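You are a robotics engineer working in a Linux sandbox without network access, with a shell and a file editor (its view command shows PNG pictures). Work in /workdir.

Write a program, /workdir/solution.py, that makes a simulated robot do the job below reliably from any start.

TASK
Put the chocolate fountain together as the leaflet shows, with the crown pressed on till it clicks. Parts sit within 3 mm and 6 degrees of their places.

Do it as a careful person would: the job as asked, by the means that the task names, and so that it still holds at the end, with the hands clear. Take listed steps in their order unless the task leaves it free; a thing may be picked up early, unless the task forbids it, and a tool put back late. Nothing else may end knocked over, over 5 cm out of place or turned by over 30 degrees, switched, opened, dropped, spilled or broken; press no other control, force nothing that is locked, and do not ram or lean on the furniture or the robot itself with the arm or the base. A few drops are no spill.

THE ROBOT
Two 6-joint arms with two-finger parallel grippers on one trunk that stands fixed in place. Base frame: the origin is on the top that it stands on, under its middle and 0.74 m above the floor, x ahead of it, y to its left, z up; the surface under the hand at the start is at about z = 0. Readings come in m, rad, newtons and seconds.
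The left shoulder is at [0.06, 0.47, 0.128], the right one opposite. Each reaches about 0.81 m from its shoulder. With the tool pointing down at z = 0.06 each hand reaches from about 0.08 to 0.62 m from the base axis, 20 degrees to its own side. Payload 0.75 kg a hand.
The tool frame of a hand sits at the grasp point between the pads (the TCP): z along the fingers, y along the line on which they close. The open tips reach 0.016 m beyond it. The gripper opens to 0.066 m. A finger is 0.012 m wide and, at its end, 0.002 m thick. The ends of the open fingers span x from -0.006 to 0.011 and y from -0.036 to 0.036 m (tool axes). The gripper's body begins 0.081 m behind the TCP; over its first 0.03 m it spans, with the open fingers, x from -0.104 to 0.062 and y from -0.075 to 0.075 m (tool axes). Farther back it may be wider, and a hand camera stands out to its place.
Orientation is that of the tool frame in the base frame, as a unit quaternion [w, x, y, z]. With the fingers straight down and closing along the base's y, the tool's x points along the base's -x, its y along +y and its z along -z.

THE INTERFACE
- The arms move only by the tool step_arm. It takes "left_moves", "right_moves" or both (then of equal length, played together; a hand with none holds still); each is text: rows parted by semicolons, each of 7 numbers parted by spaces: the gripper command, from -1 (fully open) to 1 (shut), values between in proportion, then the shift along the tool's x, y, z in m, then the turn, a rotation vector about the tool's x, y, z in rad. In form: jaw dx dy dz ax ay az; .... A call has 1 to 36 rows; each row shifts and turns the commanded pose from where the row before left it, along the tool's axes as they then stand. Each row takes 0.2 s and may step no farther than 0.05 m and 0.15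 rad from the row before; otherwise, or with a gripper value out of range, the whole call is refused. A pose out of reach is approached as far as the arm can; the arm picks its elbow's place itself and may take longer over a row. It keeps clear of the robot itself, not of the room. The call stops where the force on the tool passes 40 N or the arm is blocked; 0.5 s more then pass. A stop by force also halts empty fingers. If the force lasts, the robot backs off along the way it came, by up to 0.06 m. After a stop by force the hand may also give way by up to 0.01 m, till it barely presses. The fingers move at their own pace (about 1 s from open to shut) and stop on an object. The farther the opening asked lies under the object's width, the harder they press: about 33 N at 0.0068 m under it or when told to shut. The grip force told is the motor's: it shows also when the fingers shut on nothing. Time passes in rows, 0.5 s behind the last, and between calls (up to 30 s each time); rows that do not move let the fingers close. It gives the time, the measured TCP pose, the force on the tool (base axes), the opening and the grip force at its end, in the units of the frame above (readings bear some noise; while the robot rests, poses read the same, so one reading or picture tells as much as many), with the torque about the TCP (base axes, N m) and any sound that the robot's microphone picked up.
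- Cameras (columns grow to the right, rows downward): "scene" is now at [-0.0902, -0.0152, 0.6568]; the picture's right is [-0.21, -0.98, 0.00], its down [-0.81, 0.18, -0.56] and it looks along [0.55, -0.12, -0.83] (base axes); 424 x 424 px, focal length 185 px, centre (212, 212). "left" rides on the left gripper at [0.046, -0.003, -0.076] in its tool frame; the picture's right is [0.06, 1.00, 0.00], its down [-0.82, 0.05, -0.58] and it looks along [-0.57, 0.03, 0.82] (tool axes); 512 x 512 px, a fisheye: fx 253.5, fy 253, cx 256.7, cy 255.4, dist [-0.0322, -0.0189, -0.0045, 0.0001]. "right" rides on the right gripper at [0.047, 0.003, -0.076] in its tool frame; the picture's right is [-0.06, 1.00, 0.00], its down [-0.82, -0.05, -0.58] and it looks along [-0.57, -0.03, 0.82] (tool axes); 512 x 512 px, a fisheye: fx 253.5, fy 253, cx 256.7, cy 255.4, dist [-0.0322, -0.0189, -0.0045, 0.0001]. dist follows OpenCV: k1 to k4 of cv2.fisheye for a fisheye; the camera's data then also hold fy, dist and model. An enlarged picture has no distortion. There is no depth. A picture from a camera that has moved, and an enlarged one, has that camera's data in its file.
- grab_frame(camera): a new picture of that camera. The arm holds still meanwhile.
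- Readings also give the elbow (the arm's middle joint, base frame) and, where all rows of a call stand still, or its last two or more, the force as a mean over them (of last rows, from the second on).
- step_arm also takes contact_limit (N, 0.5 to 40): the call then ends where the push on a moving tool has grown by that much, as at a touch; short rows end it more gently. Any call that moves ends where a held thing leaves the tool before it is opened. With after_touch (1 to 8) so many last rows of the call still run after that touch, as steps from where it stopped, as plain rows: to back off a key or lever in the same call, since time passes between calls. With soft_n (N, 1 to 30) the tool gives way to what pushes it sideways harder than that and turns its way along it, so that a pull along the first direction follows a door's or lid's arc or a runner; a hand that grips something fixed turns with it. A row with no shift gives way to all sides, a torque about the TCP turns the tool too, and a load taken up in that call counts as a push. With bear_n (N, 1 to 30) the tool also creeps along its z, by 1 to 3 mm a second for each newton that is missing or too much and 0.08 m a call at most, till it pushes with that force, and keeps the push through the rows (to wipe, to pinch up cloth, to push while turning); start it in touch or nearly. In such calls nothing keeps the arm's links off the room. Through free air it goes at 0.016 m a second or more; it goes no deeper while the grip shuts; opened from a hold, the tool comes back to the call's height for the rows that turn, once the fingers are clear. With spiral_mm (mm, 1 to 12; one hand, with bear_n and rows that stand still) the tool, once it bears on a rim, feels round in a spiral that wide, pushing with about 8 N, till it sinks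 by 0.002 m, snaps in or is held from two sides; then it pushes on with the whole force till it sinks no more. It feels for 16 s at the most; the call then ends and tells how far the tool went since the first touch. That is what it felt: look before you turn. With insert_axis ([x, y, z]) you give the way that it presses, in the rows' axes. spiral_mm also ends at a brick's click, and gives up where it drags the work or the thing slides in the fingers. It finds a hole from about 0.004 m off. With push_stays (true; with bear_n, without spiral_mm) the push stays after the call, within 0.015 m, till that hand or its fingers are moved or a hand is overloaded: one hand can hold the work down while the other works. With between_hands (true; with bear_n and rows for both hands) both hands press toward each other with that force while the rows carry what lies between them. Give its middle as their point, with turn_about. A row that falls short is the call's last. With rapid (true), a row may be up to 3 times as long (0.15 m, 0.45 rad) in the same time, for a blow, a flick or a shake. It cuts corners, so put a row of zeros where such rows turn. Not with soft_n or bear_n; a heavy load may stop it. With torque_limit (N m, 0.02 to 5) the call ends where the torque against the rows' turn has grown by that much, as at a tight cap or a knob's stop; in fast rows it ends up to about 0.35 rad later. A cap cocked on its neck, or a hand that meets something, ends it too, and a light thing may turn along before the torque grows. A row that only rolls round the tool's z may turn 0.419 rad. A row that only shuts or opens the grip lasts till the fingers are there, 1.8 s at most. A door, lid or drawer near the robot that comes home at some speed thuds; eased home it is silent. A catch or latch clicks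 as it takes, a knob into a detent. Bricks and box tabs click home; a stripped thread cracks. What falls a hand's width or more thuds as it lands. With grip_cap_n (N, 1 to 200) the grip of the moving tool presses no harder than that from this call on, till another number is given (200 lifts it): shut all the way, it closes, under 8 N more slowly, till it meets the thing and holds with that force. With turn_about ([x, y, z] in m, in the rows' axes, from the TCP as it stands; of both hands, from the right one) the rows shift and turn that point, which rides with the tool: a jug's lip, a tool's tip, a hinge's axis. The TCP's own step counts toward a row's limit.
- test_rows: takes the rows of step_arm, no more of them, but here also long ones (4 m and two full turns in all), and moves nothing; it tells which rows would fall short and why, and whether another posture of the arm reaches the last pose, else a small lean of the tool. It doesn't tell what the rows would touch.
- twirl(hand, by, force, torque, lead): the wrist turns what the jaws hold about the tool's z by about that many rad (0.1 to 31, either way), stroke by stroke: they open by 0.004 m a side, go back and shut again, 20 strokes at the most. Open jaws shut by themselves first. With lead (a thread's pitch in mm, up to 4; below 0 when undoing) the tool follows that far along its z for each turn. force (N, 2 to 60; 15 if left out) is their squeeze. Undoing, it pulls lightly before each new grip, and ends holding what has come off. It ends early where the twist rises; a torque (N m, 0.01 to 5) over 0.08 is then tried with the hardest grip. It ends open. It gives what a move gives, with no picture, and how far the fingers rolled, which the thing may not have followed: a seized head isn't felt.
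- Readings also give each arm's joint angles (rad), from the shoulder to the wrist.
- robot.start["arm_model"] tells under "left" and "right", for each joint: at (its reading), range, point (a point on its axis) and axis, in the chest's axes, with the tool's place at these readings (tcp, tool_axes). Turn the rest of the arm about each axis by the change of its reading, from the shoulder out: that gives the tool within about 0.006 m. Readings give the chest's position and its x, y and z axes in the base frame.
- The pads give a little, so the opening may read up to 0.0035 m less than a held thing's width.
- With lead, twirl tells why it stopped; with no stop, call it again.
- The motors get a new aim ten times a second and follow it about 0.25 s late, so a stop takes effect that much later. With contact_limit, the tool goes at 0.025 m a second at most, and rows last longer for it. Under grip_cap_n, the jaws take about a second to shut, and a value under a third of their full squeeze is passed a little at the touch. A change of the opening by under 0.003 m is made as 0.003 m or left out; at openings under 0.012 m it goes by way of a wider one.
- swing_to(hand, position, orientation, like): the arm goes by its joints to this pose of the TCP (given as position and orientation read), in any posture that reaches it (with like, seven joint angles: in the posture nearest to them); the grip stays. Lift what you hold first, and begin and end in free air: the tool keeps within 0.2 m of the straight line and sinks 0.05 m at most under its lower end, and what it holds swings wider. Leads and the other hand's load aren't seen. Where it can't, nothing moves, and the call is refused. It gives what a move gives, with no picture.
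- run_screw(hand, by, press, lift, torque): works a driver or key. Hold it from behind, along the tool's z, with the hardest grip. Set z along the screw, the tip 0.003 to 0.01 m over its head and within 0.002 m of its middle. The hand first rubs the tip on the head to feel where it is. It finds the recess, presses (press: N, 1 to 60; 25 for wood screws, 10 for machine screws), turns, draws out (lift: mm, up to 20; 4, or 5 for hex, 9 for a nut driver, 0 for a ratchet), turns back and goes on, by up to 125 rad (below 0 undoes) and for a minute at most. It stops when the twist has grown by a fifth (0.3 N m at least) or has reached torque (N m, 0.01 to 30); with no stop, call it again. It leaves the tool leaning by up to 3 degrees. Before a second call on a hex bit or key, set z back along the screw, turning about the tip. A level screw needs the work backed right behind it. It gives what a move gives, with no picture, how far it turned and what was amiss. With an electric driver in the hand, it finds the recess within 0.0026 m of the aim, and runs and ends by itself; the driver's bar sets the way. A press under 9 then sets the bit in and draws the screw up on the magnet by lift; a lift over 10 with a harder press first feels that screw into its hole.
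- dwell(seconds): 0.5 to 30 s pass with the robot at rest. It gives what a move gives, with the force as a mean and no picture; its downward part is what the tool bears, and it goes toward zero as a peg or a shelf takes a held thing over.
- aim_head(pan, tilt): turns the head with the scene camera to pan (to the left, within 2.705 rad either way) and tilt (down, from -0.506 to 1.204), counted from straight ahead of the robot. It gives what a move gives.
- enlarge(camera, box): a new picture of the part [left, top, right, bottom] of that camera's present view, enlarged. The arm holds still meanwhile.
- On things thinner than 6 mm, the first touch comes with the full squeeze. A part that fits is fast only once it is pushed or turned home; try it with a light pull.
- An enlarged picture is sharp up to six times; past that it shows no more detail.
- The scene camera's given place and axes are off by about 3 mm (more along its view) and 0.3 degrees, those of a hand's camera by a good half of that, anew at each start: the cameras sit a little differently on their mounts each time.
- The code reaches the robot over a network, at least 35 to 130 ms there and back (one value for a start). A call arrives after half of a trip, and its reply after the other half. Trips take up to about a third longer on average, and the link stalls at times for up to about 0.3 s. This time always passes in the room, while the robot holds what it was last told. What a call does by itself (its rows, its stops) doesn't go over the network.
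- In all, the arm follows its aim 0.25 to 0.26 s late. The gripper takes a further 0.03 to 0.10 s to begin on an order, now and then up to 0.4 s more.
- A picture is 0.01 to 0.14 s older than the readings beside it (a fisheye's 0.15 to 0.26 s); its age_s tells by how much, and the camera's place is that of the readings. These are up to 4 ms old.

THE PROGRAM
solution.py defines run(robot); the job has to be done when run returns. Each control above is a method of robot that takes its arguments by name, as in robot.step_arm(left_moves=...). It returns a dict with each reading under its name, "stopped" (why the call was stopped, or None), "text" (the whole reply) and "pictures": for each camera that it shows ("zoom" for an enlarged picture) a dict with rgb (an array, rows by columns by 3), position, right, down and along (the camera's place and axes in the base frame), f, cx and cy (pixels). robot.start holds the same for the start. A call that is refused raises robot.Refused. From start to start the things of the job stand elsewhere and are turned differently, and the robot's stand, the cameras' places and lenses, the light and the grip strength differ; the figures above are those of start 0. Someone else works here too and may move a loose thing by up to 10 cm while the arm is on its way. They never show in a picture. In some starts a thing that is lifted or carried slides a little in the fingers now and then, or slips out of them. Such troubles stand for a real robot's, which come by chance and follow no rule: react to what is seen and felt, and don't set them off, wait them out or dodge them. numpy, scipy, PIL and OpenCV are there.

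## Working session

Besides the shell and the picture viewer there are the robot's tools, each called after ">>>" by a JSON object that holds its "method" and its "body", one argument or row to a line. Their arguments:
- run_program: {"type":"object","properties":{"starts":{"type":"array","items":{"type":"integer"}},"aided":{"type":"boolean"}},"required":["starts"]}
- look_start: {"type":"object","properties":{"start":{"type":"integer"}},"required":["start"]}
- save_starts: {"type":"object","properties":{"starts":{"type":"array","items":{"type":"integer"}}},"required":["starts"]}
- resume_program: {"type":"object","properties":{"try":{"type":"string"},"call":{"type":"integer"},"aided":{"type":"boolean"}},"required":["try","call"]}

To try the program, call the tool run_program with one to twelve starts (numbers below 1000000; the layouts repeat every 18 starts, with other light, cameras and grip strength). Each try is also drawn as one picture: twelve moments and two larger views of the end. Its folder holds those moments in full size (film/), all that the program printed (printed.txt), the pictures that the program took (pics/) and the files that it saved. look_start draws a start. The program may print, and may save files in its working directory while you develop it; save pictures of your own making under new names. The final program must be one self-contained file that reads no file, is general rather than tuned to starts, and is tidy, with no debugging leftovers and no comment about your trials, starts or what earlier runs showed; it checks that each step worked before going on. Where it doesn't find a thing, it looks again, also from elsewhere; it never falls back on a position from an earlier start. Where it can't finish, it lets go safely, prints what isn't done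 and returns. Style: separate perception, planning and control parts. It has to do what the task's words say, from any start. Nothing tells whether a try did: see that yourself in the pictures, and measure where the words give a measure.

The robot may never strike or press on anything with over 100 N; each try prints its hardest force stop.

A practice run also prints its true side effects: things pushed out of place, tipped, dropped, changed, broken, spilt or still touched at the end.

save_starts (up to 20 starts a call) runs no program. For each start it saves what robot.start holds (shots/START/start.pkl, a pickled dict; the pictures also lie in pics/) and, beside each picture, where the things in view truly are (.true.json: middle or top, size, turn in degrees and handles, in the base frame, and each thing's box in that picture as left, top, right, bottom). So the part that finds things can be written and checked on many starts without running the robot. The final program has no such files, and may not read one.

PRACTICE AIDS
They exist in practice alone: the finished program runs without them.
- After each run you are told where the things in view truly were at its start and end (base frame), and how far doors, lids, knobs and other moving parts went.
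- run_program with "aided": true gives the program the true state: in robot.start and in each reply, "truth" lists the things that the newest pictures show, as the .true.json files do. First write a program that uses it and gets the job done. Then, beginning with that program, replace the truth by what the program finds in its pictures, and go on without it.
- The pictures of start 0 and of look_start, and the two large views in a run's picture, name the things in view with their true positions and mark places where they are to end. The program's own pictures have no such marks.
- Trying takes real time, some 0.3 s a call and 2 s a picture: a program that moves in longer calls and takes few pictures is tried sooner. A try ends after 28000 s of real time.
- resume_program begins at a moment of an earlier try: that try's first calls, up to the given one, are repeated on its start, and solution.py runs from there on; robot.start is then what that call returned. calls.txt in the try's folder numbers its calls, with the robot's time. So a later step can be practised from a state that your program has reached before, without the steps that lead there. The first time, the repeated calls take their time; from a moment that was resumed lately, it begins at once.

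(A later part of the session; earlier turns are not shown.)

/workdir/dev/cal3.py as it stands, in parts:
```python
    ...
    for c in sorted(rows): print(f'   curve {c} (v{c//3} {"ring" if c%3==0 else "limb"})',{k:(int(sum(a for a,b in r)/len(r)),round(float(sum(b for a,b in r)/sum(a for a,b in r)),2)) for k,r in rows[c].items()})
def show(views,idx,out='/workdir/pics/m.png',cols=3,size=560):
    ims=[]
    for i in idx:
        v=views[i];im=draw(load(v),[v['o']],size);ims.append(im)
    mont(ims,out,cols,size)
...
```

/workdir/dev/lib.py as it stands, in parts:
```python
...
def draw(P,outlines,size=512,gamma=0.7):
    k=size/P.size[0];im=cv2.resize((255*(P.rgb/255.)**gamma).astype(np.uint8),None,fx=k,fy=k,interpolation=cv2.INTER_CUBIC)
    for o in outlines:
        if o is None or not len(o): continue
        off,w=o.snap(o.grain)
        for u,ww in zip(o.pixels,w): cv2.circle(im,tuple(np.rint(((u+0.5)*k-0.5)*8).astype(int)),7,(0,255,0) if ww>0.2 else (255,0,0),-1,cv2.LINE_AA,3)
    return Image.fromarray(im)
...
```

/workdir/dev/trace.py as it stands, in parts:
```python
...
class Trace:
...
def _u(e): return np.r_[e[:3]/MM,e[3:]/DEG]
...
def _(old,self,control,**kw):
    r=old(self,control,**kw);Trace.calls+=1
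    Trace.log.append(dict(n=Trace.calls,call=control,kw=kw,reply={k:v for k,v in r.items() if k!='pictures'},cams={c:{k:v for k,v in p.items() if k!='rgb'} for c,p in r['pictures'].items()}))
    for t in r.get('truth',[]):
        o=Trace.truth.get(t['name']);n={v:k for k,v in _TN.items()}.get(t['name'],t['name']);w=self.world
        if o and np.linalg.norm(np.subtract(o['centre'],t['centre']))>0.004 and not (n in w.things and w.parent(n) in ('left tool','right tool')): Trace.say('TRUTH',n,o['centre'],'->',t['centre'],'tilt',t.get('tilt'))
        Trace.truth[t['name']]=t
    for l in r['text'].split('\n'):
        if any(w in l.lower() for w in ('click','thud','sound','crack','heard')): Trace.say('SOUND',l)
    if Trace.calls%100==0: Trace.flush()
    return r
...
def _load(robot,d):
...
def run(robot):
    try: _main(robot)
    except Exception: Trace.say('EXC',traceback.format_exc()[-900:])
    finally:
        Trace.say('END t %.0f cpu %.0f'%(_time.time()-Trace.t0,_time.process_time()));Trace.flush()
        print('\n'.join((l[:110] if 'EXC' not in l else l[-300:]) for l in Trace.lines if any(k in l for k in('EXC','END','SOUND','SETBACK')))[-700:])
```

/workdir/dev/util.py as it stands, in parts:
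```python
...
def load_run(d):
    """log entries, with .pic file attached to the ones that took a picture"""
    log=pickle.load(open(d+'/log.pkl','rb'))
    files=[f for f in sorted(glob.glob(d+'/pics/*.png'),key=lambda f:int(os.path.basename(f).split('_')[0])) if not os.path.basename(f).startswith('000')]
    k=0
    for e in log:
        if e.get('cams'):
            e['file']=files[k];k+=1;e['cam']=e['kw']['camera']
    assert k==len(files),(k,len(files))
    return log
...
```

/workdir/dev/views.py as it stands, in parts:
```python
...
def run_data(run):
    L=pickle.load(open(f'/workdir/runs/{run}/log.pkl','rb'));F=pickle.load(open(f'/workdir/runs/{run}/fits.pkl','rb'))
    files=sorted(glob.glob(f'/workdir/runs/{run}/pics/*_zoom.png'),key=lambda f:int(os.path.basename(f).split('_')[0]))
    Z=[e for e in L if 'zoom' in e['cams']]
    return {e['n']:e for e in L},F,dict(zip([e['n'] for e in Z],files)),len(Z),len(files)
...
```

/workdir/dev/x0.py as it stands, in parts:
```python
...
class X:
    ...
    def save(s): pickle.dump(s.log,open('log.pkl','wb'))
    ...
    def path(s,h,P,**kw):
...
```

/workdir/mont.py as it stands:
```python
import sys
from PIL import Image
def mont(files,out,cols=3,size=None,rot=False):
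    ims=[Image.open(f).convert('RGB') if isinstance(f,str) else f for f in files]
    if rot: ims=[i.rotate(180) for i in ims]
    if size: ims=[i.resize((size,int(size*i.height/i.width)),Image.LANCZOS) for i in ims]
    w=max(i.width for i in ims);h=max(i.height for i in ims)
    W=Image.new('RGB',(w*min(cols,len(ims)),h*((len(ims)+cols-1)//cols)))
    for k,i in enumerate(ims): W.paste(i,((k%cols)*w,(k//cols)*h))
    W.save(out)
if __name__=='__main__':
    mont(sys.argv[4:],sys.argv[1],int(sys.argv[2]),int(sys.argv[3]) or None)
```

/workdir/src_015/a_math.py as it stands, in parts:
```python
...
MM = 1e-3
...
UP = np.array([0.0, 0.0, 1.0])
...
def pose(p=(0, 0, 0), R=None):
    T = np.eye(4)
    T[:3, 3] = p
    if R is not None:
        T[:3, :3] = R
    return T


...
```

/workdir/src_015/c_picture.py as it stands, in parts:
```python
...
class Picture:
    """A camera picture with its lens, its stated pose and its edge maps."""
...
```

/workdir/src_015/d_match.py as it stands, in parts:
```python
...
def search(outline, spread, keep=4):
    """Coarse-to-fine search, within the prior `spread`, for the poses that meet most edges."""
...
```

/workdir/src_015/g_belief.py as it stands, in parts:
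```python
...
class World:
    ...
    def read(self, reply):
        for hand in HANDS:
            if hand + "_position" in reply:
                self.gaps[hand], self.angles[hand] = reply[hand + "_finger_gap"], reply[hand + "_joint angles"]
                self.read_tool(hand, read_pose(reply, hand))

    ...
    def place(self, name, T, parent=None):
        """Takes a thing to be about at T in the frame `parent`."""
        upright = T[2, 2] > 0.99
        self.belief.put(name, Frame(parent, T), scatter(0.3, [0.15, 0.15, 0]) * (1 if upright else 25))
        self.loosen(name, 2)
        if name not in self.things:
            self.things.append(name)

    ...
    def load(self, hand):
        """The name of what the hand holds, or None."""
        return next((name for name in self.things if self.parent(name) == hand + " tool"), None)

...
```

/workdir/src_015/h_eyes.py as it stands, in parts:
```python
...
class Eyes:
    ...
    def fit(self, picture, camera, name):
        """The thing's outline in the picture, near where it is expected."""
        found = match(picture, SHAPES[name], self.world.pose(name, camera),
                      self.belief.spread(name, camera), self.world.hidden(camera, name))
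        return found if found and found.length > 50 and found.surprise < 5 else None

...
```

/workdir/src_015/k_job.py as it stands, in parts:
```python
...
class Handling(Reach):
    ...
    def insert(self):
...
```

```bash
cd /workdir; cat src/a_math.py src/f_parts.py; ls runs | tail -30
```

```text
"""Assembles the chocolate fountain in the order of its leaflet."""
import contextlib
import dataclasses
import functools
import heapq
import itertools

import cv2
import numpy as np
from scipy import ndimage
from scipy.spatial import ConvexHull
from scipy.spatial.transform import Rotation

MM = 1e-3
DEG = np.pi / 180
UP = np.array([0.0, 0.0, 1.0])
HANDS = ("left", "right")


class Setback(Exception):
    """A step has not worked."""


def other_hand(hand):
    return HANDS[hand == "left"]


# ======================================================================================
# Rigid motions
# ======================================================================================

def rot(v):
    """Rotation matrix of a rotation vector."""
    return cv2.Rodrigues(np.asarray(v, float))[0]


def rotvec(R):
    return Rotation.from_matrix(R).as_rotvec()


def about_y(a):
    c, s = np.cos(a), np.sin(a)
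    return np.array([[c, 0, s], [0, 1, 0], [-s, 0, c]])


def about_z(a):
    c, s = np.cos(a), np.sin(a)
    return np.array([[c, -s, 0], [s, c, 0], [0, 0, 1]])


def pose(p=(0, 0, 0), R=None):
    T = np.eye(4)
    T[:3, 3] = p
    if R is not None:
        T[:3, :3] = R
    return T


def inv(T):
    return pose(-T[:3, :3].T @ T[:3, 3], T[:3, :3].T)


def apply(T, points):
    return np.asarray(points) @ T[:3, :3].T + T[:3, 3]


def nudge(T, twist):
    """T shifted and turned along its own axes."""
    return T @ pose(twist[:3], rot(twist[3:]))


def twist_between(A, B):
    M = inv(A) @ B
    return np.r_[M[:3, 3], rotvec(M[:3, :3])]


def adjoint(T):
    """Takes twists along T's own axes to the axes in which T is given."""
    R = T[:3, :3]
    return np.block([[R, np.cross(T[:3, 3], R.T).T], [np.zeros((3, 3)), R]])


def scatter(mm, degrees):
    """Covariance of a twist, from its standard deviations."""
    return np.diag(np.r_[np.ones(3) * mm * MM, np.ones(3) * degrees * DEG] ** 2)


def margins(across, height, tilt, turn):
    """Tolerances for the errors of an upright thing, from mm and degrees."""
    return np.r_[np.array([across, across, height]) * MM, np.array([tilt, tilt, turn]) * DEG]


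def within(error, tolerance):
    e = error / tolerance
    return max(np.hypot(e[0], e[1]), abs(e[2]), np.hypot(e[3], e[4]), abs(e[5])) <= 1


def shifted(T, d):
    return pose(T[:3, 3] + d, T[:3, :3])


def turned(T, v, about):
    """T turned by the base-frame rotation vector v about a point."""
    R = rot(v)
    return pose(about + R @ (T[:3, 3] - about), R @ T[:3, :3])


def unit(v):
    return v / (np.linalg.norm(v, axis=-1, keepdims=True) + 1e-12)


def wrap(a, period=2 * np.pi):
    return (a + period / 2) % period - period / 2


def swing(a, b):
    """Rotation vector of the shortest turn that takes direction a to direction b."""
    axis = np.cross(a, b)
    return unit(axis) * np.arctan2(np.linalg.norm(axis), a @ b)


def lean(T):
    return np.arccos(np.clip(T[2, 2], -1, 1))


def heading(T):
    return np.arctan2(T[1, 0] - T[0, 1], T[0, 0] + T[1, 1])


# ======================================================================================
# What the parts and the robot look like (mm)
# ======================================================================================

def tier(rim, collar):
    knee, bore = (rim + collar) / 2, collar - 2.53
    return Lathe([(rim - 2, 0.25), (rim, 0.25), (rim - 3.95, 10.15), (knee, 18), (collar, 22.15), (collar, 34.6),
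                  (collar - 0.5, 35.1), (bore, 35.1), (bore, 20.6), (knee, 15.5), (rim - 5.5, 9)], faint=[6])


SHAFT = Hull.box((-3.7, 3.7), (-3.7, 3.7), (87, 102.8))
FLIGHT = Screw(inner=6, outer=12.73, start=23.95, pitch=20.85, turns=5, thickness=1.28)
SHAPES = {
    "leaflet": Hull([(x, y, z) for x, z in ((-95.5, 2), (56, 264), (96, 0)) for y in (-210.3, 210.3)],
                    outlined=4),
    "base": Group.of(
        Lathe([(0, 4), (79, 4), (83.5, 10.75), (78.95, 38.2), (71.6, 52.2), (62, 68), (60.05, 68), (60.05, 74),
               (15, 74), (15, 84), (12, 87), (0, 87)], faint=[1]),
        SHAFT),
    "basin": Lathe([(15.3, 0), (61.4, 0), (83.85, 16.2), (92.6, 35.25), (88.57, 35.25), (80.5, 17.1), (60.4, 2.05),
                    (18.8, 2.05), (18.8, 13.55), (17.4, 14.95), (15.3, 14.95)], faint=[0]),
    "block": Hull.box((-44.6, 44.6), (-44.6, 44.6), (0, 13.6)),
    "auger": Group.of(
        Lathe([(0, 0), (10.5, 0), (10.5, 18), (6, 22), (6, 150), (3, 152.1), (3, 166), (1.85, 168), (0, 168)],
              faint=[6]),
        FLIGHT),
    "tower": Lathe([(20.4, 0), (26.45, 0), (26.45, 49.3), (25.7, 50), (23.42, 50), (23.42, 85.3), (22.7, 86),
                    (20.42, 86), (20.42, 121.25), (19.7, 122), (17.42, 122), (17.42, 165.2), (16.65, 166),
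                    (14, 166), (14, 25), (20.4, 15)], faint=[3, 6, 9, 12]),
    "large tier": tier(69.72, 26.38),
    "middle tier": tier(55.77, 23.38),
    "small tier": tier(42.8, 20.38),
    "crown": Lathe([(18.3, 0), (20.68, 0), (20.68, 11.4), (28.4, 22.3), (28.4, 22.45), (27.9, 22.45), (19.38, 11),
                    (14.06, 11), (14.06, 8), (17.6, 8)], faint=[3, 5, 8]),
    "guide": Lathe([(4.95, 0), (12.15, 0), (13.65, 1.5), (13.65, 8), (16.94, 8), (16.94, 10.5), (8.95, 10.5),
                    (8.95, 32.9), (7.96, 33.9), (3.38, 33.9), (3.38, 3)], faint=[6]),
}
CLOUDS = {name: shape.surface(6 * MM if name != "leaflet" else 15 * MM) for name, shape in SHAPES.items()}
ENVELOPES = {name: shape if isinstance(shape, Hull) else Hull.around(CLOUDS[name])
             for name, shape in SHAPES.items()}

FINGER = [(x, y, z) for z, xs, ys in ((16, (-5.5, 5.5), (0, 2)), (-38, (-20, 31), (3, 23)),
                                      (-56, (-25, 35), (3, 25)), (-78, (-21, 26), (3, 25)))
          for x in xs for y in ys]
FINGERS = {side: Hull([(x, side * y, z) for x, y, z in FINGER]) for side in (1, -1)}
HAND_BODY = [
    Hull.box((-22, 25), (-76, 76), (-106, -77)),
    Hull.box((-36, 28), (-32, 32), (-232, -90)),
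    Hull([(x, y, z) for x, z in ((-104, -94), (-118, -119), (-75, -139), (-30, -132), (-30, -104))
          for y in (-26, 26)]),
]
HAND_CAMERA = Hull.box((25, 62), (-11, 11), (-93, -70))
UPPER_ARM = Hull([(x, y, z) for x, z in ((-40, -30), (40, -30), (-35, 335), (95, 335), (95, 270))
                  for y in (-50, 50)])
FOREARM = Hull.box((-35, 35), (-42, 42), (-35, 325))
PEDESTAL = [Hull.column(105, -128, -106), Hull.column(78, -106, 35)]
MAST = Hull([(x + dx, y, z) for x, z, r in ((0, 0, 45), (-150, 600, 22)) for dx in (-r, r) for y in (-r, r)])
WIDE_OPEN = 0.066


def gripper(T, gap):
    """The convex pieces of a gripper at the tool pose T, each with its pose."""
    fingers = [(FINGERS[side], T @ pose((0, side * gap / 2, 0))) for side in (1, -1)]
    return fingers + [(hull, T) for hull in HAND_BODY + [HAND_CAMERA]]


011_start5
011_start6
011_start7
011_start8
011_start9
012_start0
012_start2
012_start5
013_start0
013_start2
013_start5
013_start7
014_start1
014_start3
014_start4
014_start5
014_start6
014_start8
015_start10
015_start11
015_start12
015_start13
015_start14
015_start15
015_start16
015_start17
015_start18
015_start20
015_start25
015_start9
```

```bash
cd /workdir; d=$(ls -d runs/015_*14*); echo $d; grep -n "== \|SETBACK" $d/trace.txt | cut -c1-120 | head -40
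```

```text
runs/015_start14
103:[41] == fetch basin right tips 5 tilt 25 bearing 80 t 386
116:[51] SETBACK the basin is not where it was
117:[51] == abandon basin  t 407
143:[72] == fetch basin left tips 5 tilt 25 bearing 330 t 447
161:[88] == lift basin  t 475
165:[90] == carry basin  t 481
175:[94] == watch basin  t 503
178:[97] == insert basin  t 524
226:[119] == let_go basin  t 583
251:[135] == fetch auger right tips 132 tilt 40 bearing 130 t 611
273:[151] == lift auger  t 657
277:[153] == carry auger  t 662
289:[157] == watch auger  t 676
295:[160] == insert auger  t 691
361:[181] == let_go auger  t 761
383:[193] == fetch tower right tips 90 tilt 50 bearing 350 t 785
399:[206] == lift tower  t 810
404:[208] == carry tower  t 814
421:[212] == watch tower  t 831
424:[213] == insert tower  t 842
1166:[459] SETBACK the tower catches
1167:[459] == abandon tower  t 2103
1168:[459] == set_aside tower  t 2103
1198:[473] == carry tower  t 2177
1203:[475] == sink tower  t 2185
1214:[483] == inspect auger True [0.14 0.07 1.73]
1240:[498] == fetch tower left tips 90 tilt 50 bearing 210 t 2260
1260:[516] == lift tower  t 2287
1264:[518] == carry tower  t 2289
1276:[522] == watch tower  t 2300
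1279:[524] == insert tower  t 2309
1408:[575] == let_go tower  t 2399
1430:[588] == fetch large tier right tips 25 tilt 45 bearing 320 t 2419
1447:[600] == lift large tier  t 2443
1451:[602] == carry large tier  t 2447
1461:[607] == watch large tier  t 2465
1464:[610] == insert large tier  t 2478
1564:[649] == let_go large tier  t 2561
1586:[658] == fetch middle tier right tips 25 tilt 45 bearing 250 t 2581
1603:[672] == lift middle tier  t 2610
```

```bash
cd /workdir; sed -n 383,480p runs/015_start14/trace.txt | cut -c1-150
```

```text
[193] == fetch tower right tips 90 tilt 50 bearing 350 t 785
[194]     move left 1 dq [ 95.92 -42.99  -0.81 -33.54  52.87  51.67] miss [ 0.32 -0.24 -0.63 -0.19 -0.06  0.49] [-0.01  0.61  5.1 ] F [1.0, -1.3, 1.5]
[195]     jaw right 0.0628 0.0624 0.0
[196]     move right 2 dq [-24.73  31.26 -12.63 -41.02  -6.    59.46] miss [-0.14 -0.01  0.35 -0.63 -0.21  0.3 ] [ 0.66 -2.04 -0.95] F [0.9, 0.5, 0.5]
[197]       fit scene basin  sup 0.65 len 3115 share 0.92 surprise 1.0 scale 2.0 [-0.14 -0.25  0.54  0.02 -0.01  0.  ]
[197]       fit scene auger  sup 0.65 len 1815 share 1.00 surprise 0.2 scale 2.2 [-0.02  0.02 -0.    0.   -0.01  0.09]
[197]       fit scene base  sup 0.53 len 465 share 0.16 surprise 0.4 scale 2.0 [ 0.08  0.03 -0.02  0.01 -0.01 -0.  ]
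[198]       fit right tower  sup 0.64 len 1045 share 1.00 surprise 0.6 scale 1.1 [-1.21 -0.55  0.08 -0.13 -0.03 -0.01]
[199]     move right 2 dq [ 0.21  2.43  4.31 -5.23 -4.03  7.94] miss [-0.32  0.17 -0.1   0.46  0.1  -0.51] [ 0.8  -2.37 -1.74] F [1.0, 2.0, -0.8]
[200]       fit right tower  sup 0.65 len 1970 share 1.00 surprise 0.6 scale 2.0 [-0.09  0.38  0.07  0.06  0.12  0.05]
[201]     move right 2 dq [-3.14  6.26 -3.93 -2.09 -4.08  0.97] miss [ 0.05 -0.14  0.19 -0.46  0.18  0.39] [-0.47 -0.92  0.81] F [-1.6, -1.6, -0.8]
[202]       fit right tower  sup 0.63 len 815 share 1.00 surprise 0.6 scale 0.9 [-0.52  0.26  0.07 -0.01  0.01  0.01]
[203]     move right 2 dq [-2.37  5.39 -4.12 -0.68 -2.63 -0.17] miss [ 0.31  0.16 -0.22 -0.24  0.35  0.33] [-0.31  2.1   0.18] F [1.7, 1.5, -0.2]
[204]     move right 1 dq [-0.23  0.    0.    0.23  0.   -0.13] miss [ 0.09  0.07 -0.21  0.24  0.51  0.11] [-0.41 -0.19  0.07] F [-5.4, -2.4, -0.9]
[205]       fit right tower  sup 0.60 len 1795 share 1.00 surprise 0.7 scale 2.3 [ 0.14 -0.24  0.51 -0.01  0.05  0.04]
[206]     jaw right 0 0.0398 32.7
[206] == lift tower  t 810
[207]     move right 2 dq [ 0.01 -3.08 -3.17  6.24  3.63 -8.05] miss [ 0.03 -0.07  0.2   0.68  0.06 -0.7 ] [-1.79  0.35 -1.77] F [-0.5, -0.7, -1.7]
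[208]       fit right tower  sup 0.41 len 805 share 0.90 surprise 2.7 scale 1.1 [12.5  -3.42  3.26 -1.27 -4.31  0.  ]
[208]       fit right tower LEAP sup 0.39 len 870 share 0.92 surprise 1.3 scale 1.1 [15.35 -4.25  1.81 -1.55 -5.27  0.  ]
[208]     hold [-5.82 -0.15  2.27] [ 0.39 -4.78 -0.47] gap 0.0398
[208] == carry tower  t 814
[209]     move right 2 dq [ 30.18 -33.93  -3.74  39.58  22.07 -57.57] miss [-0.03  0.22  0.26 -0.12 -0.39 -0.  ] [ 1.25  1.19 -2.59] F [-1.6, 0.3, -3.
[210]       fit right tower  sup 0.47 len 835 share 0.93 surprise 2.6 scale 1.1 [-0.92  0.63 -1.5   1.74  1.67  0.  ]
[210]       fit right tower LEAP sup 0.49 len 810 share 0.94 surprise 1.5 scale 1.1 [-0.36  0.34 -4.18  1.47  3.87  0.  ]
[210]     hold [-6.49 -1.81  4.78] [-0.49 -2.83  0.58] gap 0.0397
[211]       fit right tower  sup 0.48 len 835 share 0.93 surprise 0.7 scale 1.1 [ 0.07 -0.17 -0.08  0.05  0.01 -0.  ]
[211]       fit right tower LEAP sup 0.50 len 810 share 0.94 surprise 1.2 scale 1.1 [ 0.97 -0.54 -3.05 -0.13  2.14  0.  ]
[211]       fit right auger  sup 0.28 len 525 share 0.77 surprise 0.6 scale 0.9 [-1.65  0.31  0.23  0.09  0.04  0.01]
[211]       fit right auger LEAP sup 0.24 len 585 share 0.87 surprise 0.5 scale 0.9 [ 2.63 -4.13 -0.05  0.05 -0.06 -0.67]
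[211]       fit right basin  sup 0.71 len 520 share 0.72 surprise 0.6 scale 0.8 [-1.39  0.24  0.92  0.02  0.09 -0.  ]
[211]       fit right base  sup 0.74 len 85 share 0.13 surprise 1.0 scale 0.8 [ 0.91  0.43 -0.16  0.03 -0.06 -0.  ]
[211]     hold [-6.36 -1.94  4.78] [-0.51 -2.8   0.61] gap 0.0397
[212]       fit scene tower  sup 0.08 len 1330 share 0.75 surprise 2.0 scale 3.3 [-2.2  -0.68  1.16  0.21 -0.36  0.06]
[212]       fit scene auger  sup 0.40 len 930 share 0.93 surprise 0.3 scale 2.4 [ 0.05 -0.07 -0.03 -0.   -0.07  0.  ]
[212]       fit scene auger LEAP sup 0.40 len 930 share 0.93 surprise 0.4 scale 2.4 [ 0.08 -0.26  0.04 -0.04 -0.12 -1.34]
[212]       fit scene basin  sup 0.81 len 590 share 0.83 surprise 0.5 scale 2.2 [ 0.06  0.07  0.15  0.01 -0.01  0.01]
[212]   OBS tower True off [ -1.18  -0.63 200.61  -0.87   2.39   0.12] sd [1.28 1.09 1.41 0.35 0.44] on lean 0.1
[212] == watch tower  t 831
[212]     jaw left 0.066 0.0659 None
[213]     move left 1 dq [-94.71  47.27 -10.39  16.65 -39.68 -34.42] miss [-0.03 -0.21  0.1   0.26  0.02 -0.18] [0.25 0.64 1.24] F [1.7, -2.8, -0.5]
[213] == insert tower  t 842
[214]       fit right tower  sup 0.48 len 835 share 0.93 surprise 0.5 scale 1.1 [ 0.05 -0.09 -0.05  0.03  0.04  0.  ]
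[214]       fit right tower LEAP sup 0.50 len 805 share 0.94 surprise 1.0 scale 1.1 [ 0.82 -0.36 -2.63 -0.06  1.91 -0.  ]
[214]       fit right basin  sup 0.68 len 525 share 0.72 surprise 0.4 scale 0.8 [ 0.23 -0.25  0.28 -0.01 -0.02  0.  ]
[214]       fit right auger  sup 0.31 len 535 share 0.79 surprise 0.5 scale 0.9 [ 0.17 -0.17 -0.03  0.07 -0.02  0.01]
[214]       fit right base  sup 0.57 len 70 share 0.11 surprise 0.3 scale 0.8 [ 0.14 -0.06 -0.06 -0.01 -0.01  0.  ]
[214]     hold [-6.41 -2.    4.84] [-0.53 -2.78  0.63] gap 0.0397
[215]       fit scene tower  sup 0.11 len 1295 share 0.73 surprise 2.6 scale 3.3 [-2.14 -1.17  2.11  0.37 -0.21  0.06]
[215]       fit scene auger  sup 0.38 len 910 share 0.94 surprise 0.2 scale 2.4 [-0.02 -0.02  0.   -0.04 -0.05 -0.  ]
[215]       fit scene auger LEAP sup 0.38 len 910 share 0.94 surprise 0.3 scale 2.4 [-0.05 -0.2   0.13 -0.06 -0.07 -0.93]
[215]       fit scene basin  sup 0.81 len 490 share 0.71 surprise 0.3 scale 2.2 [ 0.06  0.04  0.06 -0.   -0.    0.  ]
[216]       fit left tower  sup 0.18 len 1130 share 0.72 surprise 3.5 scale 2.8 [ 8.08 -3.97 -1.55  0.57  1.23  0.69]
[216]       fit left auger  sup 0.46 len 210 share 1.00 surprise 0.9 scale 1.9 [ 0.39 -1.1  -1.69  0.06  0.11 -0.14]
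[216]   OBS tower True off [ -0.78  -0.7  201.56  -0.78   2.38   0.09] sd [1.16 0.99 1.17 0.33 0.43] on lean 0.1
[217]     move right 1 dq [ 1.5  -1.35  1.89 -2.94 -2.04  1.69] miss [-0.21 -0.09  0.09  0.34 -0.4  -0.44] [0.58 0.18 0.78] F [1.8, 5.8, 3.9]
[218]       fit right tower  sup 0.46 len 830 share 0.93 surprise 1.3 scale 1.1 [ 0.04  0.02 -0.34  0.18  0.39  0.  ]
[218]       fit right tower LEAP sup 0.50 len 825 share 0.94 surprise 0.7 scale 1.1 [ 0.35  0.   -1.78  0.34  1.67  0.  ]
[218]       fit right auger  sup 0.35 len 595 share 0.87 surprise 0.2 scale 0.9 [-0.08 -0.05  0.03  0.03 -0.06  0.  ]
[218]       fit right auger LEAP sup 0.34 len 595 share 0.87 surprise 0.1 scale 0.9 [-0.07 -0.05  0.1   0.02 -0.04  0.43]
[218]       fit right basin  sup 0.65 len 495 share 0.77 surprise 0.2 scale 0.8 [ 0.03 -0.06  0.21  0.   -0.01  0.  ]
[218]     hold [-6.56 -2.09  5.33] [-0.61 -2.43  0.73] gap 0.0397
[219]       fit scene tower  sup 0.10 len 1310 share 0.72 surprise 2.8 scale 3.3 [-2.44 -0.98  2.03  0.31 -0.28  0.03]
[219]       fit scene auger  sup 0.40 len 845 share 1.00 surprise 0.1 scale 2.4 [ 0.02 -0.03  0.01  0.01 -0.02 -0.21]
[219]       fit scene auger LEAP sup 0.39 len 840 share 1.00 surprise 0.2 scale 2.4 [-0.03 -0.23  0.16 -0.02 -0.03 -1.66]
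[219]       fit scene basin  sup 0.81 len 520 share 0.77 surprise 0.1 scale 2.2 [ 0.03 -0.01 -0.   -0.01 -0.   -0.  ]
[220]       fit left tower  sup 0.09 len 1240 share 0.76 surprise 0.7 scale 3.1 [-0.34 -0.28 -0.21  0.12  0.23 -0.  ]
[220]       fit left auger  sup 0.40 len 220 share 1.00 surprise 1.7 scale 2.0 [ 0.02  0.33  0.75  0.1  -0.01  0.01]
[220]   OBS tower True off [ -0.28   1.04 205.43   0.14   0.25   0.39] sd [1.12 0.93 1.12 0.31 0.43] on lean 0.1
[221]     move right 1 dq [-0.11 -0.63  2.25  0.   -1.71 -0.24] miss [-0.07  0.04 -0.14 -0.31  0.22  0.21] [ 1.19 -0.97  0.35] F [1.1, 0.7, -2.9]
[221]    stroke 197.5 [  1.22  -1.04 197.86  -0.13  -0.08   0.5 ]
[222]     move right 1 dq [ 1.15  0.    1.61 -2.47 -0.85  3.67] miss [ 0.06 -0.04 -0.58  0.02  0.23 -0.23] [-0.37  0.16  4.11] F [1.6, 3.1, 3.2]
[222]    stroke 189.7 [  0.01   1.03 193.95   0.23  -0.24  -1.05]
[223]     move right 1 dq [-0.1   0.    0.99  0.   -0.58  0.25] miss [ 0.13 -0.1   0.35 -0.22 -0.09  0.16] [-0.54 -0.35 -1.54] F [0.0, -2.0, -3.0]
[223]    stroke 187.7 [ -0.49  -0.1  186.24  -0.22  -0.01  -1.15]
[224]     move right 1 dq [-0.13 -0.3   1.31  0.   -1.2   0.24] miss [ 0.04  0.08 -0.08  0.05  0.05  0.06] [-0.21  0.48 -0.15] F [-0.5, 0.5, -3.6]
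[224]    stroke 181.5 [ -0.59   0.71 181.33   0.     0.09  -1.11]
[225]       fit right tower  sup 0.44 len 835 share 0.94 surprise 1.3 scale 1.1 [ 0.06 -0.12 -0.17 -0.04  0.42  0.  ]
[225]       fit right tower LEAP sup 0.39 len 890 share 0.94 surprise 0.9 scale 1.1 [ 1.53 -0.72 -1.8  -1.04 -1.36  0.  ]
[225]       fit right basin  sup 0.74 len 545 share 0.72 surprise 0.2 scale 0.9 [-0.12 -0.07  0.13 -0.    0.01 -0.  ]
[225]       fit right auger  sup 0.32 len 530 share 0.71 surprise 0.6 scale 0.9 [ 0.11 -0.46 -0.03  0.05  0.07  0.03]
[225]     hold [-6.87 -2.04  5.84] [-0.54 -2.02  0.64] gap 0.0397
[226]       fit scene tower  sup 0.07 len 1270 share 0.68 surprise 2.8 scale 3.2 [-2.57 -0.8   1.56  0.28 -0.25 -0.  ]
[226]       fit scene auger  sup 0.35 len 1055 share 0.81 surprise 2.0 scale 2.4 [ 0.16 -0.41 -0.19  0.36  0.27  0.14]
[226]       fit scene auger LEAP sup 0.36 len 1055 share 0.81 surprise 0.8 scale 2.4 [ 0.23 -0.76 -0.13  0.19  0.18  2.25]
[226]       fit scene basin  sup 0.65 len 685 share 0.81 surprise 0.9 scale 2.2 [-0.03  0.2   0.24  0.01  0.    0.01]
[227]       fit left tower  sup 0.07 len 1820 share 0.97 surprise 1.4 scale 3.6 [0.41 0.31 0.02 0.34 0.71 0.01]
[227]       fit left auger  sup 0.28 len 475 share 1.00 surprise 2.5 scale 2.5 [ 1.79 -0.48  0.97 -0.03 -0.14 -0.63]
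[227]       fit left auger LEAP sup 0.30 len 475 share 1.00 surprise 0.7 scale 2.5 [ 2.34 -0.16  0.83  0.02 -0.08 -4.89]
[227]   OBS tower True off [ -1.19   0.31 181.62  -0.44   0.26  -1.05] sd [1.07 0.88 1.07 0.32 0.43] on lean 0.1
[228]     move right 1 dq [-0.31 -0.71  2.45  0.   -2.32  0.11] miss [-0.04 -0.13  0.2  -0.31 -0.01  0.18] [ 0.67 -1.27 -0.36] F [0.3, -1.0, -3.2]
[228]    stroke 174.0 [  0.8   -1.28 173.71  -0.1   -0.16  -0.99]
[229]       fit right tower  sup 0.45 len 835 share 0.94 surprise 1.1 scale 1.1 [ 0.37 -0.15 -0.39 -0.07  0.2   0.  ]
[229]       fit right tower LEAP sup 0.45 len 900 share 0.95 surprise 0.8 scale 1.1 [ 2.39 -0.73 -3.53 -0.52 -0.87  0.  ]
[229]     hold [-7.03 -1.98  6.41] [-0.47 -1.84  0.57] gap 0.0397
[229]   GATE tower 178.0 True
[230]     move right 1 dq [ 0.   -0.32  2.02  0.   -2.03  0.22] miss [-0.13 -0.26  0.03  0.2   0.39  0.  ] [-0.39 -2.13  0.64] F [-1.0, 0.0, -2.6]
[230]    stroke 165.3 [ -1.08  -2.   165.9   -0.11   0.21  -0.76]
```

```bash
cd /workdir; cat > dev/st1.py <<'E'
import re,glob,collections,sys
rows=collections.defaultdict(list)
for d in sorted(glob.glob('runs/01[45]_*')):
    hand=part=None;own=None;oth=[]
    for l in open(d+'/trace.txt'):
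        m=re.search(r'== fetch (.*) (left|right) tips',l)
        if m: part,hand=m.groups()
        m=re.search(r'fit (\w+) (.*?) (LEAP)? ?sup ([\d.]+) len (\d+) share ([\d.]+)',l)
        if m and m.group(2).strip()==part:
            c,s,n,sh=m.group(1),float(m.group(4)),int(m.group(5)),float(m.group(6))
            if c==hand:
                if not m.group(3): own=s;oth=[]
                else: own=max(own,s)
            else: oth.append((c,s,n,sh))
        if ' OBS ' in l:
            long=[o for o in oth if o[2]>250]
            if long and max(o[1] for o in long)<0.3: rows[(d,part)].append((l.split(']')[0][1:],own,[(o[0][0],o[1],o[2]) for o in oth]))
for k,v in rows.items(): print(k,len(v),v[:2])
E
python dev/st1.py | cut -c1-250; ls runs/015_start14/pics | sed -n '1,5p;200,215p'; cat dev/lib.py | head -60
```

```text
000_left.json
000_left.png
000_right.json
000_right.png
000_scene.json
171_zoom.png
174_zoom.json
174_zoom.png
178_zoom.json
178_zoom.png
180_zoom.json
180_zoom.png
181_zoom.json
181_zoom.png
182_zoom.json
182_zoom.png
186_zoom.json
186_zoom.png
187_zoom.json
187_zoom.png
188_zoom.json
import sys,os,glob,json,pickle,time
sys.path.insert(0,'/workdir')
from PIL import Image
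from mont import mont
for _f in sorted(glob.glob('/workdir/src/[a-z]_*.py')): exec(compile(open(_f).read(),_f,'exec'),globals())
np.set_printoptions(precision=2,suppress=True,linewidth=200)
TN={'base':'fountain base','guide':'auger guide','block':'drying peg'}
def truths(layout):
    T={}
    for f in glob.glob(f'/workdir/shots/{layout%18}/pics/*.true.json'):
        for t in json.load(open(f))['things']: T[t['name']]=t
    return T
def true_pose(t):
    R=about_z((t['yaw']+(90 if t['name']=='leaflet' else 0))*DEG)
    return pose(np.array(t['centre'])*(1,1,0)+UP*t['foot_top_z'][0],R)
def draw(P,outlines,size=512,gamma=0.7):
    k=size/P.size[0];im=cv2.resize((255*(P.rgb/255.)**gamma).astype(np.uint8),None,fx=k,fy=k,interpolation=cv2.INTER_CUBIC)
    for o in outlines:
        if o is None or not len(o): continue
        off,w=o.snap(o.grain)
        for u,ww in zip(o.pixels,w): cv2.circle(im,tuple(np.rint(((u+0.5)*k-0.5)*8).astype(int)),7,(0,255,0) if ww>0.2 else (255,0,0),-1,cv2.LINE_AA,3)
    return Image.fromarray(im)
def as_data(rgb,stated,focal,centre):
    return dict(rgb=rgb,position=stated[:3,3],right=stated[:3,0],down=stated[:3,1],along=stated[:3,2],f=focal[0],cx=centre[0]+.5,cy=centre[1]+.5)Traceback (most recent call last):
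  File "/workdir/dev/st1.py", line 13, in <module>
    else: own=max(own,s)
              ~~~^^^^^^^
TypeError: '>' not supported between instances of 'float' and 'NoneType'
```

```bash
cd /workdir; sed -i 's/else: own=max(own,s)/else: own=max(own or 0,s)/' dev/st1.py; python dev/st1.py | cut -c1-250; ls runs/015_start14/ | grep -v "^o_" ; ls runs/015_start14/pics | grep png | tr '\n' ' ' | cut -c1-2500; head -c 600 runs/015_start14/calls.txt
```

```text
('runs/015_start14', 'tower') 31 [('212', 0.5, [('s', 0.08, 1330)]), ('216', 0.5, [('s', 0.11, 1295), ('l', 0.18, 1130)])]
calls.txt
film
film.png
fits.pkl
log.pkl
pics
printed.txt
solution.py
state_0030.pkl
state_0056.pkl
state_0125.pkl
state_0187.pkl
state_0483.pkl
state_0581.pkl
state_0655.pkl
state_0721.pkl
state_0779.pkl
state_0862.pkl
trace.txt
000_left.png 000_right.png 000_scene.png 008_scene.png 009_zoom.png 010_zoom.png 011_zoom.png 012_zoom.png 013_zoom.png 014_zoom.png 015_zoom.png 016_zoom.png 017_zoom.png 018_zoom.png 019_zoom.png 020_zoom.png 021_zoom.png 023_zoom.png 024_zoom.png 026_zoom.png 027_zoom.png 029_zoom.png 030_zoom.png 032_zoom.png 033_zoom.png 034_zoom.png 036_zoom.png 037_zoom.png 039_zoom.png 040_zoom.png 041_zoom.png 042_zoom.png 043_zoom.png 044_zoom.png 045_zoom.png 046_zoom.png 047_zoom.png 048_zoom.png 049_zoom.png 055_zoom.png 056_zoom.png 057_zoom.png 060_zoom.png 062_zoom.png 069_zoom.png 070_zoom.png 071_zoom.png 072_zoom.png 073_zoom.png 074_zoom.png 075_zoom.png 076_zoom.png 077_zoom.png 078_zoom.png 080_zoom.png 081_zoom.png 082_zoom.png 083_zoom.png 084_zoom.png 085_zoom.png 086_zoom.png 090_zoom.png 091_zoom.png 092_zoom.png 093_zoom.png 095_zoom.png 099_zoom.png 102_zoom.png 107_zoom.png 110_zoom.png 111_zoom.png 112_zoom.png 117_zoom.png 118_zoom.png 119_zoom.png 128_zoom.png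 129_zoom.png 130_zoom.png 135_zoom.png 138_zoom.png 139_zoom.png 140_zoom.png 145_zoom.png 146_zoom.png 147_zoom.png 148_zoom.png 149_zoom.png 150_zoom.png 151_zoom.png 152_zoom.png 153_zoom.png 154_zoom.png 155_zoom.png 156_zoom.png 157_zoom.png 163_zoom.png 164_zoom.png 165_zoom.png 168_zoom.png 171_zoom.png 174_zoom.png 178_zoom.png 180_zoom.png 181_zoom.png 182_zoom.png 186_zoom.png 187_zoom.png 188_zoom.png 189_zoom.png 192_zoom.png 193_zoom.png 194_zoom.png 199_zoom.png 200_zoom.png 201_zoom.png 203_zoom.png 206_zoom.png 207_zoom.png 208_zoom.png 213_zoom.png 214_zoom.png 215_zoom.png 216_zoom.png 217_zoom.png 218_zoom.png 219_zoom.png 220_zoom.png 221_zoom.png 226_zoom.png 227_zoom.png 229_zoom.png 231_zoom.png 235_zoom.png 238_zoom.png 240_zoom.png 241_zoom.png 242_zoom.png 245_zoom.png 246_zoom.png 247_zoom.png 249_zoom.png 250_zoom.png 251_zoom.png 256_zoom.png 257_zoom.png 258_zoom.png 260_zoom.png 270_zoom.png 271_zoom.png 272_zoom.png 275_zoom.png 289_zoom.png 290_zoom.png 292_zoom.png 296_zoom.png 297_zoom.png 298_zoom.png 302_zoom.png 303_zoom.png 305_zoom.png 309_zoom.png 310_zoom.png 311_zoom.png 315_zoom.png 316_zoom.png 317_zoom.png 326_zoom.png 327_zoom.png 328_zoom.png 333_zoom.png 334_zoom.png 335_zoom.png 339_zoom.png 340_zoom.png 341_zoom.png 346_zoom.png 347_zoom.png 348_zoom.png 352_zoom.png 353_zoom.png 354_zoom.png 363_zoom.png 364_zoom.png 365_zoom.png 369_zoom.png 370_zoom.png 371_zoom.png 375_zoom.png 376_zoom.png 378_zoom.png 382_zoom.png 383_zoom.png 3
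1 0.8 s swing_to
2 8.3 s step_arm
3 9.2 s swing_to
4 16.4 s step_arm
5 17.7 s aim_head
6 17.9 s grab_frame
7 18.0 s enlarge
8 18.2 s enlarge
9 18.3 s enlarge
10 18.5 s enlarge
11 18.6 s enlarge
12 18.8 s enlarge
13 19.0 s enlarge
14 19.1 s enlarge
15 19.3 s enlarge
16 19.4 s enlarge
17 19.6 s enlarge
18 19.8 s enlarge
19 26.5 s enlarge
20 30.3 s enlarge
21 45.0 s enlarge
22 48.3 s enlarge
23 51.6 s enlarge
24 54.5 s enlarge
25 72.6 s enlarge
26 73.7 s enlarge
27 74.8 s enlarge
28 78.2 s enlarge
29 80.8 s enlarge
30 83.5 s enlarge
31 83.8 s enlarge
32 84.6 s enlarge
33 85.1 s enlarge
34 85.5 s 
```

```bash
cd /workdir; cat > dev/replay.py <<'E'
"""offline replay of a logged run from a saved state; ends with Done when the calls differ or n is reached"""
import sys
sys.path.insert(0,'/workdir/dev')
exec(open('/workdir/dev/lib.py').read())
exec(open('/workdir/dev/trace.py').read())
class Done(BaseException): pass
class Replay:
    class Refused(Exception): pass
    def __init__(s,run,n0,n1):
        s.log=pickle.load(open(run+'/log.pkl','rb'));s.n,s.n1=n0,n1
        pics=sorted((p for p in glob.glob(run+'/pics/*.png') if not os.path.basename(p).startswith('000')),key=lambda p:int(os.path.basename(p).split('_')[0]))
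        need=[(e['n'],c) for e in s.log for c in e['cams']]
        assert len(need)==len(pics),(len(need),len(pics))
        s.pics=dict(zip(need,pics));s.start=dict(s.log[n0-1]['reply'],pictures={})
    def __getattr__(s,control):
        def f(**kw):
            e=s.log[s.n]
            if s.n>=s.n1 or e['call']!=control: raise Done(f'{s.n} {control} vs {e["call"]}')
            s.n+=1
            return dict(e['reply'],pictures={c:dict(d,rgb=np.array(Image.open(s.pics[e['n'],c]).convert('RGB'))) for c,d in e['cams'].items()})
        return f
def replay(run,n0,n1):
    r=Replay(run,n0,n1);job=_load(r,pickle.load(open(f'{run}/state_{n0:04d}.pkl','rb')))
    os.makedirs('/tmp/rp',exist_ok=True);os.chdir('/tmp/rp')
    try: job.run()
    except Done as d: print('done',d)
    return job,r
E
cat > dev/t12.py <<'E'
exec(open('/workdir/dev/replay.py').read())
job,r=replay('/workdir/runs/015_start14',187,207)
print('\n'.join(l[:150] for l in Trace.lines[-6:]))
s=job.shop;w=s.world;eyes=s.eyes
e=r.log[207];P=Picture(dict(e['cams']['zoom'],rgb=np.array(Image.open(r.pics[208,'zoom']).convert('RGB'))))
G=w.pose('tower','right tool');ims=[]
for sl in range(-8,45,6):
    w.place('tower',G@pose(-UP*sl*MM),'right tool');t=time.time();f=eyes.fit(P,'right','tower')
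    print(sl,f and ('%.2f %.0f %.1f'%(f.support,f.length,f.surprise),_u(f.twist)),'%.2f s'%(time.time()-t))
    if sl in(-2,28): ims.append(draw(P,[f.outline if f else None]))
Image.fromarray(np.hstack([np.array(i) for i in ims])).save('/workdir/pics/m.png')
E
OPENBLAS_NUM_THREADS=1 python dev/t12.py
```

```text
done 207 enlarge vs enlarge
[203]     move right 2 dq [-2.37  5.39 -4.12 -0.68 -2.63 -0.17] miss [ 0.31  0.16 -0.22 -0.24  0.35  0.33] [-0.31  2.1   0.18] F [1.7, 1.5, -0.2]
[204]     move right 1 dq [-0.23  0.    0.    0.23  0.   -0.13] miss [ 0.09  0.07 -0.21  0.24  0.51  0.11] [-0.41 -0.19  0.07] F [-5.4, -2.4, -0.9]
[205]       fit right tower  sup 0.60 len 1795 share 1.00 surprise 0.7 scale 2.3 [ 0.14 -0.24  0.51 -0.01  0.05  0.04]
[206]     jaw right 0 0.0398 32.7
[206] == lift tower  t 7
[207]     move right 2 dq [ 0.01 -3.08 -3.17  6.24  3.63 -8.05] miss [ 0.03 -0.07  0.2   0.68  0.06 -0.7 ] [-1.79  0.35 -1.77] F [-0.5, -0.7, -1.7]
-8 ('0.43 815 3.4', array([11.36, -3.2 , -4.36,  0.12, -1.78, -0.  ])) 0.27 s
-2 ('0.40 805 2.2', array([12.36, -3.4 ,  1.31, -1.25, -4.23,  0.  ])) 0.10 s
4 ('0.38 865 3.1', array([13.09, -3.64,  6.01, -1.13, -3.89,  0.  ])) 0.14 s
10 None 0.15 s
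16 ('0.59 980 4.1', array([ -0.63,  -0.46, -12.65,  -0.03,  -0.07,  -0.01])) 0.15 s
22 ('0.59 985 2.2', array([-0.62, -0.47, -6.68, -0.03, -0.07, -0.  ])) 0.15 s
28 ('0.59 985 0.4', array([-0.6 , -0.47, -0.71, -0.03, -0.07, -0.  ])) 0.12 s
34 ('0.59 985 1.7', array([-0.58, -0.47,  5.26, -0.03, -0.07,  0.  ])) 0.10 s
40 ('0.59 985 3.6', array([-0.56, -0.48, 11.22, -0.03, -0.07,  0.  ])) 0.13 s
```

```bash
cd /workdir; cat > dev/st2.py <<'E'
import glob,pickle,collections,numpy as np
C=collections.defaultdict(list)
for d in sorted(glob.glob('runs/015_*')):
    log=pickle.load(open(d+'/log.pkl','rb'));fits=pickle.load(open(d+'/fits.pkl','rb'));first={}
    for f in fits: first.setdefault(f['n'],f)
    for e in log:
        if e['call']=='enlarge' and e['kw']['camera']!='scene' and e['n'] in first:
            f=first[e['n']];b=np.array(e['kw']['box'],float);z=e['cams']['zoom'];side=b[2]-b[0];off=(b[:2]+b[2:])/2-(256.7,255.4)
            C[f['name'],'held' if f['held']==f['camera']+' tool' else 'other' if 'tool' in str(f['held']) else 'free'].append((z['f']<121,side,off[0],off[1],np.linalg.norm(np.abs(off)+side/2),z['f'],f['support']))
for k,v in sorted(C.items()):
    v=np.array(v);g=v[v[:,0]>0];n=v[v[:,0]==0]
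    print(k,len(v),'deg %.2f'%v[:,0].mean(),'deg:',np.median(g[:,1:],0).round(2) if len(g) else '','norm:',np.median(n[:,1:],0).round(2) if len(n) else '')
E
python dev/st2.py
```

```text
('auger', 'free') 88 deg 0.01 deg: [274.    -1.7  -87.4  263.8  119.4    0.67] norm: [ 182.     -6.2  -106.9   224.41  486.3     0.67]
('auger', 'held') 72 deg 1.00 deg: [ 150.     -7.7  -180.4   268.77  119.4     0.65] norm: 
('base', 'free') 26 deg 0.00 deg:  norm: [ 1.3550e+02 -5.7000e+00 -2.9150e+01  1.1686e+02  8.9770e+02  5.9000e-01]
('basin', 'free') 241 deg 0.37 deg: [307.    -1.7  -74.9  276.42 119.4    0.73] norm: [ 1.3600e+02 -6.7000e+00 -3.7650e+01  1.2565e+02  8.7765e+02  5.3000e-01]
('basin', 'held') 85 deg 0.00 deg:  norm: [284.    -0.7  -44.4  236.59 284.4    0.69]
('basin', 'other') 23 deg 0.00 deg:  norm: [ 1.2900e+02  1.3000e+00 -4.3900e+01  1.2837e+02  9.1080e+02  5.8000e-01]
('crown', 'free') 210 deg 0.00 deg:  norm: [ 1.2650e+02 -2.0000e-01 -6.7650e+01  1.5153e+02  8.6700e+02  7.1000e-01]
('crown', 'held') 87 deg 0.00 deg:  norm: [229.    -2.2  -49.9  203.49 417.6    0.68]
('guide', 'free') 53 deg 0.00 deg:  norm: [ 7.8000e+01 -2.0000e-01 -9.9400e+01  1.4168e+02  1.3387e+03  8.5000e-01]
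('guide', 'held') 70 deg 0.00 deg:  norm: [193.    -2.7  -66.4  191.94 517.95   0.73]
('large tier', 'free') 77 deg 0.43 deg: [ 263.     -3.2  -105.9   273.94  119.4     0.7 ] norm: [ 170.5    -6.2  -106.15  205.66  559.55    0.72]
('large tier', 'held') 108 deg 0.04 deg: [273.    -5.7  -90.4  267.78 119.4    0.73] norm: [ 2.4500e+02 -2.0000e-01 -8.9400e+01  2.4541e+02  3.1000e+02  7.2000e-01]
('large tier', 'other') 38 deg 0.00 deg:  norm: [172.   -11.2  -30.9  180.07 608.05   0.66]
('middle tier', 'free') 91 deg 0.15 deg: [275.    -3.2  -97.4  273.74 119.4    0.63] norm: [ 163.     -1.7  -120.4   224.41  474.8     0.66]
('middle tier', 'held') 108 deg 0.03 deg: [272.     0.3  -91.4  267.72 119.4    0.67] norm: [ 2.4400e+02 -2.0000e-01 -8.9400e+01  2.4595e+02  3.1080e+02  6.8000e-01]
('middle tier', 'other') 22 deg 0.00 deg:  norm: [161.   -11.45  51.1  157.33 681.8    0.69]
('small tier', 'free') 155 deg 0.00 deg:  norm: [ 1.4200e+02  1.3000e+00 -6.6900e+01  1.8748e+02  7.4640e+02  6.8000e-01]
('small tier', 'held') 86 deg 0.10 deg: [266.    -2.7  -96.4  268.61 119.4    0.74] norm: [ 2.4400e+02 -2.0000e-01 -9.4900e+01  2.5089e+02  2.9710e+02  7.0000e-01]
('small tier', 'other') 27 deg 0.00 deg:  norm: [ 1.4200e+02  8.0000e-01 -5.8900e+01  1.4518e+02  8.2120e+02  7.1000e-01]
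('tower', 'free') 99 deg 0.15 deg: [310.    -3.7  -66.9  273.22 119.4    0.64] norm: [218.5   -3.2  -62.9  242.94 332.     0.66]
('tower', 'held') 148 deg 0.97 deg: [ 190.     -6.2  -157.4   272.05  119.4     0.65] norm: [ 172.     -7.2  -142.9   245.19  377.8     0.43]
('tower', 'other') 37 deg 0.00 deg:  norm: [122.   -12.2  157.6  232.34 531.8    0.73]
```

View /workdir/pics/m.png

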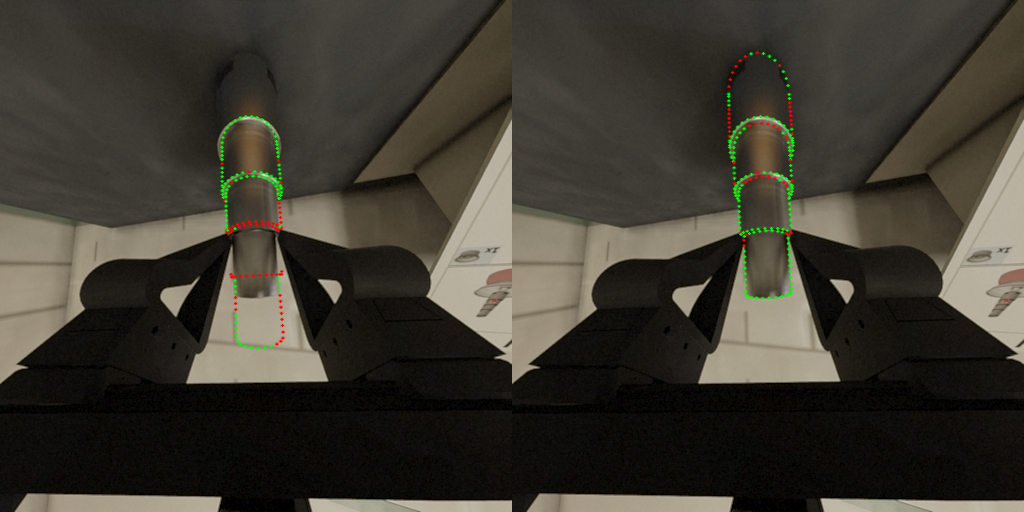

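```bash
cd /workdir; cat runs/01[45]_*/trace.txt | grep GATE | awk '{ $1=""; print }' | sort | uniq -c
```

```text
     18  GATE auger 16.0 True
     18  GATE basin 13.0 True
      6  GATE crown 7.5 True
      2  GATE crown 7.6 False
     12  GATE crown 7.6 True
     19  GATE guide 17.0 True
      8  GATE guide 7.7 False
      6  GATE guide 7.7 True
      5  GATE guide 8.0 False
     12  GATE guide 8.0 True
     18  GATE large tier 36.0 True
     18  GATE large tier 72.0 True
     18  GATE middle tier 36.0 True
     18  GATE middle tier 80.0 True
      2  GATE small tier 44.0 False
     18  GATE small tier 44.0 True
     19  GATE tower 113.0 True
      6  GATE tower 12.0 False
     18  GATE tower 12.0 True
     19  GATE tower 178.0 True
```

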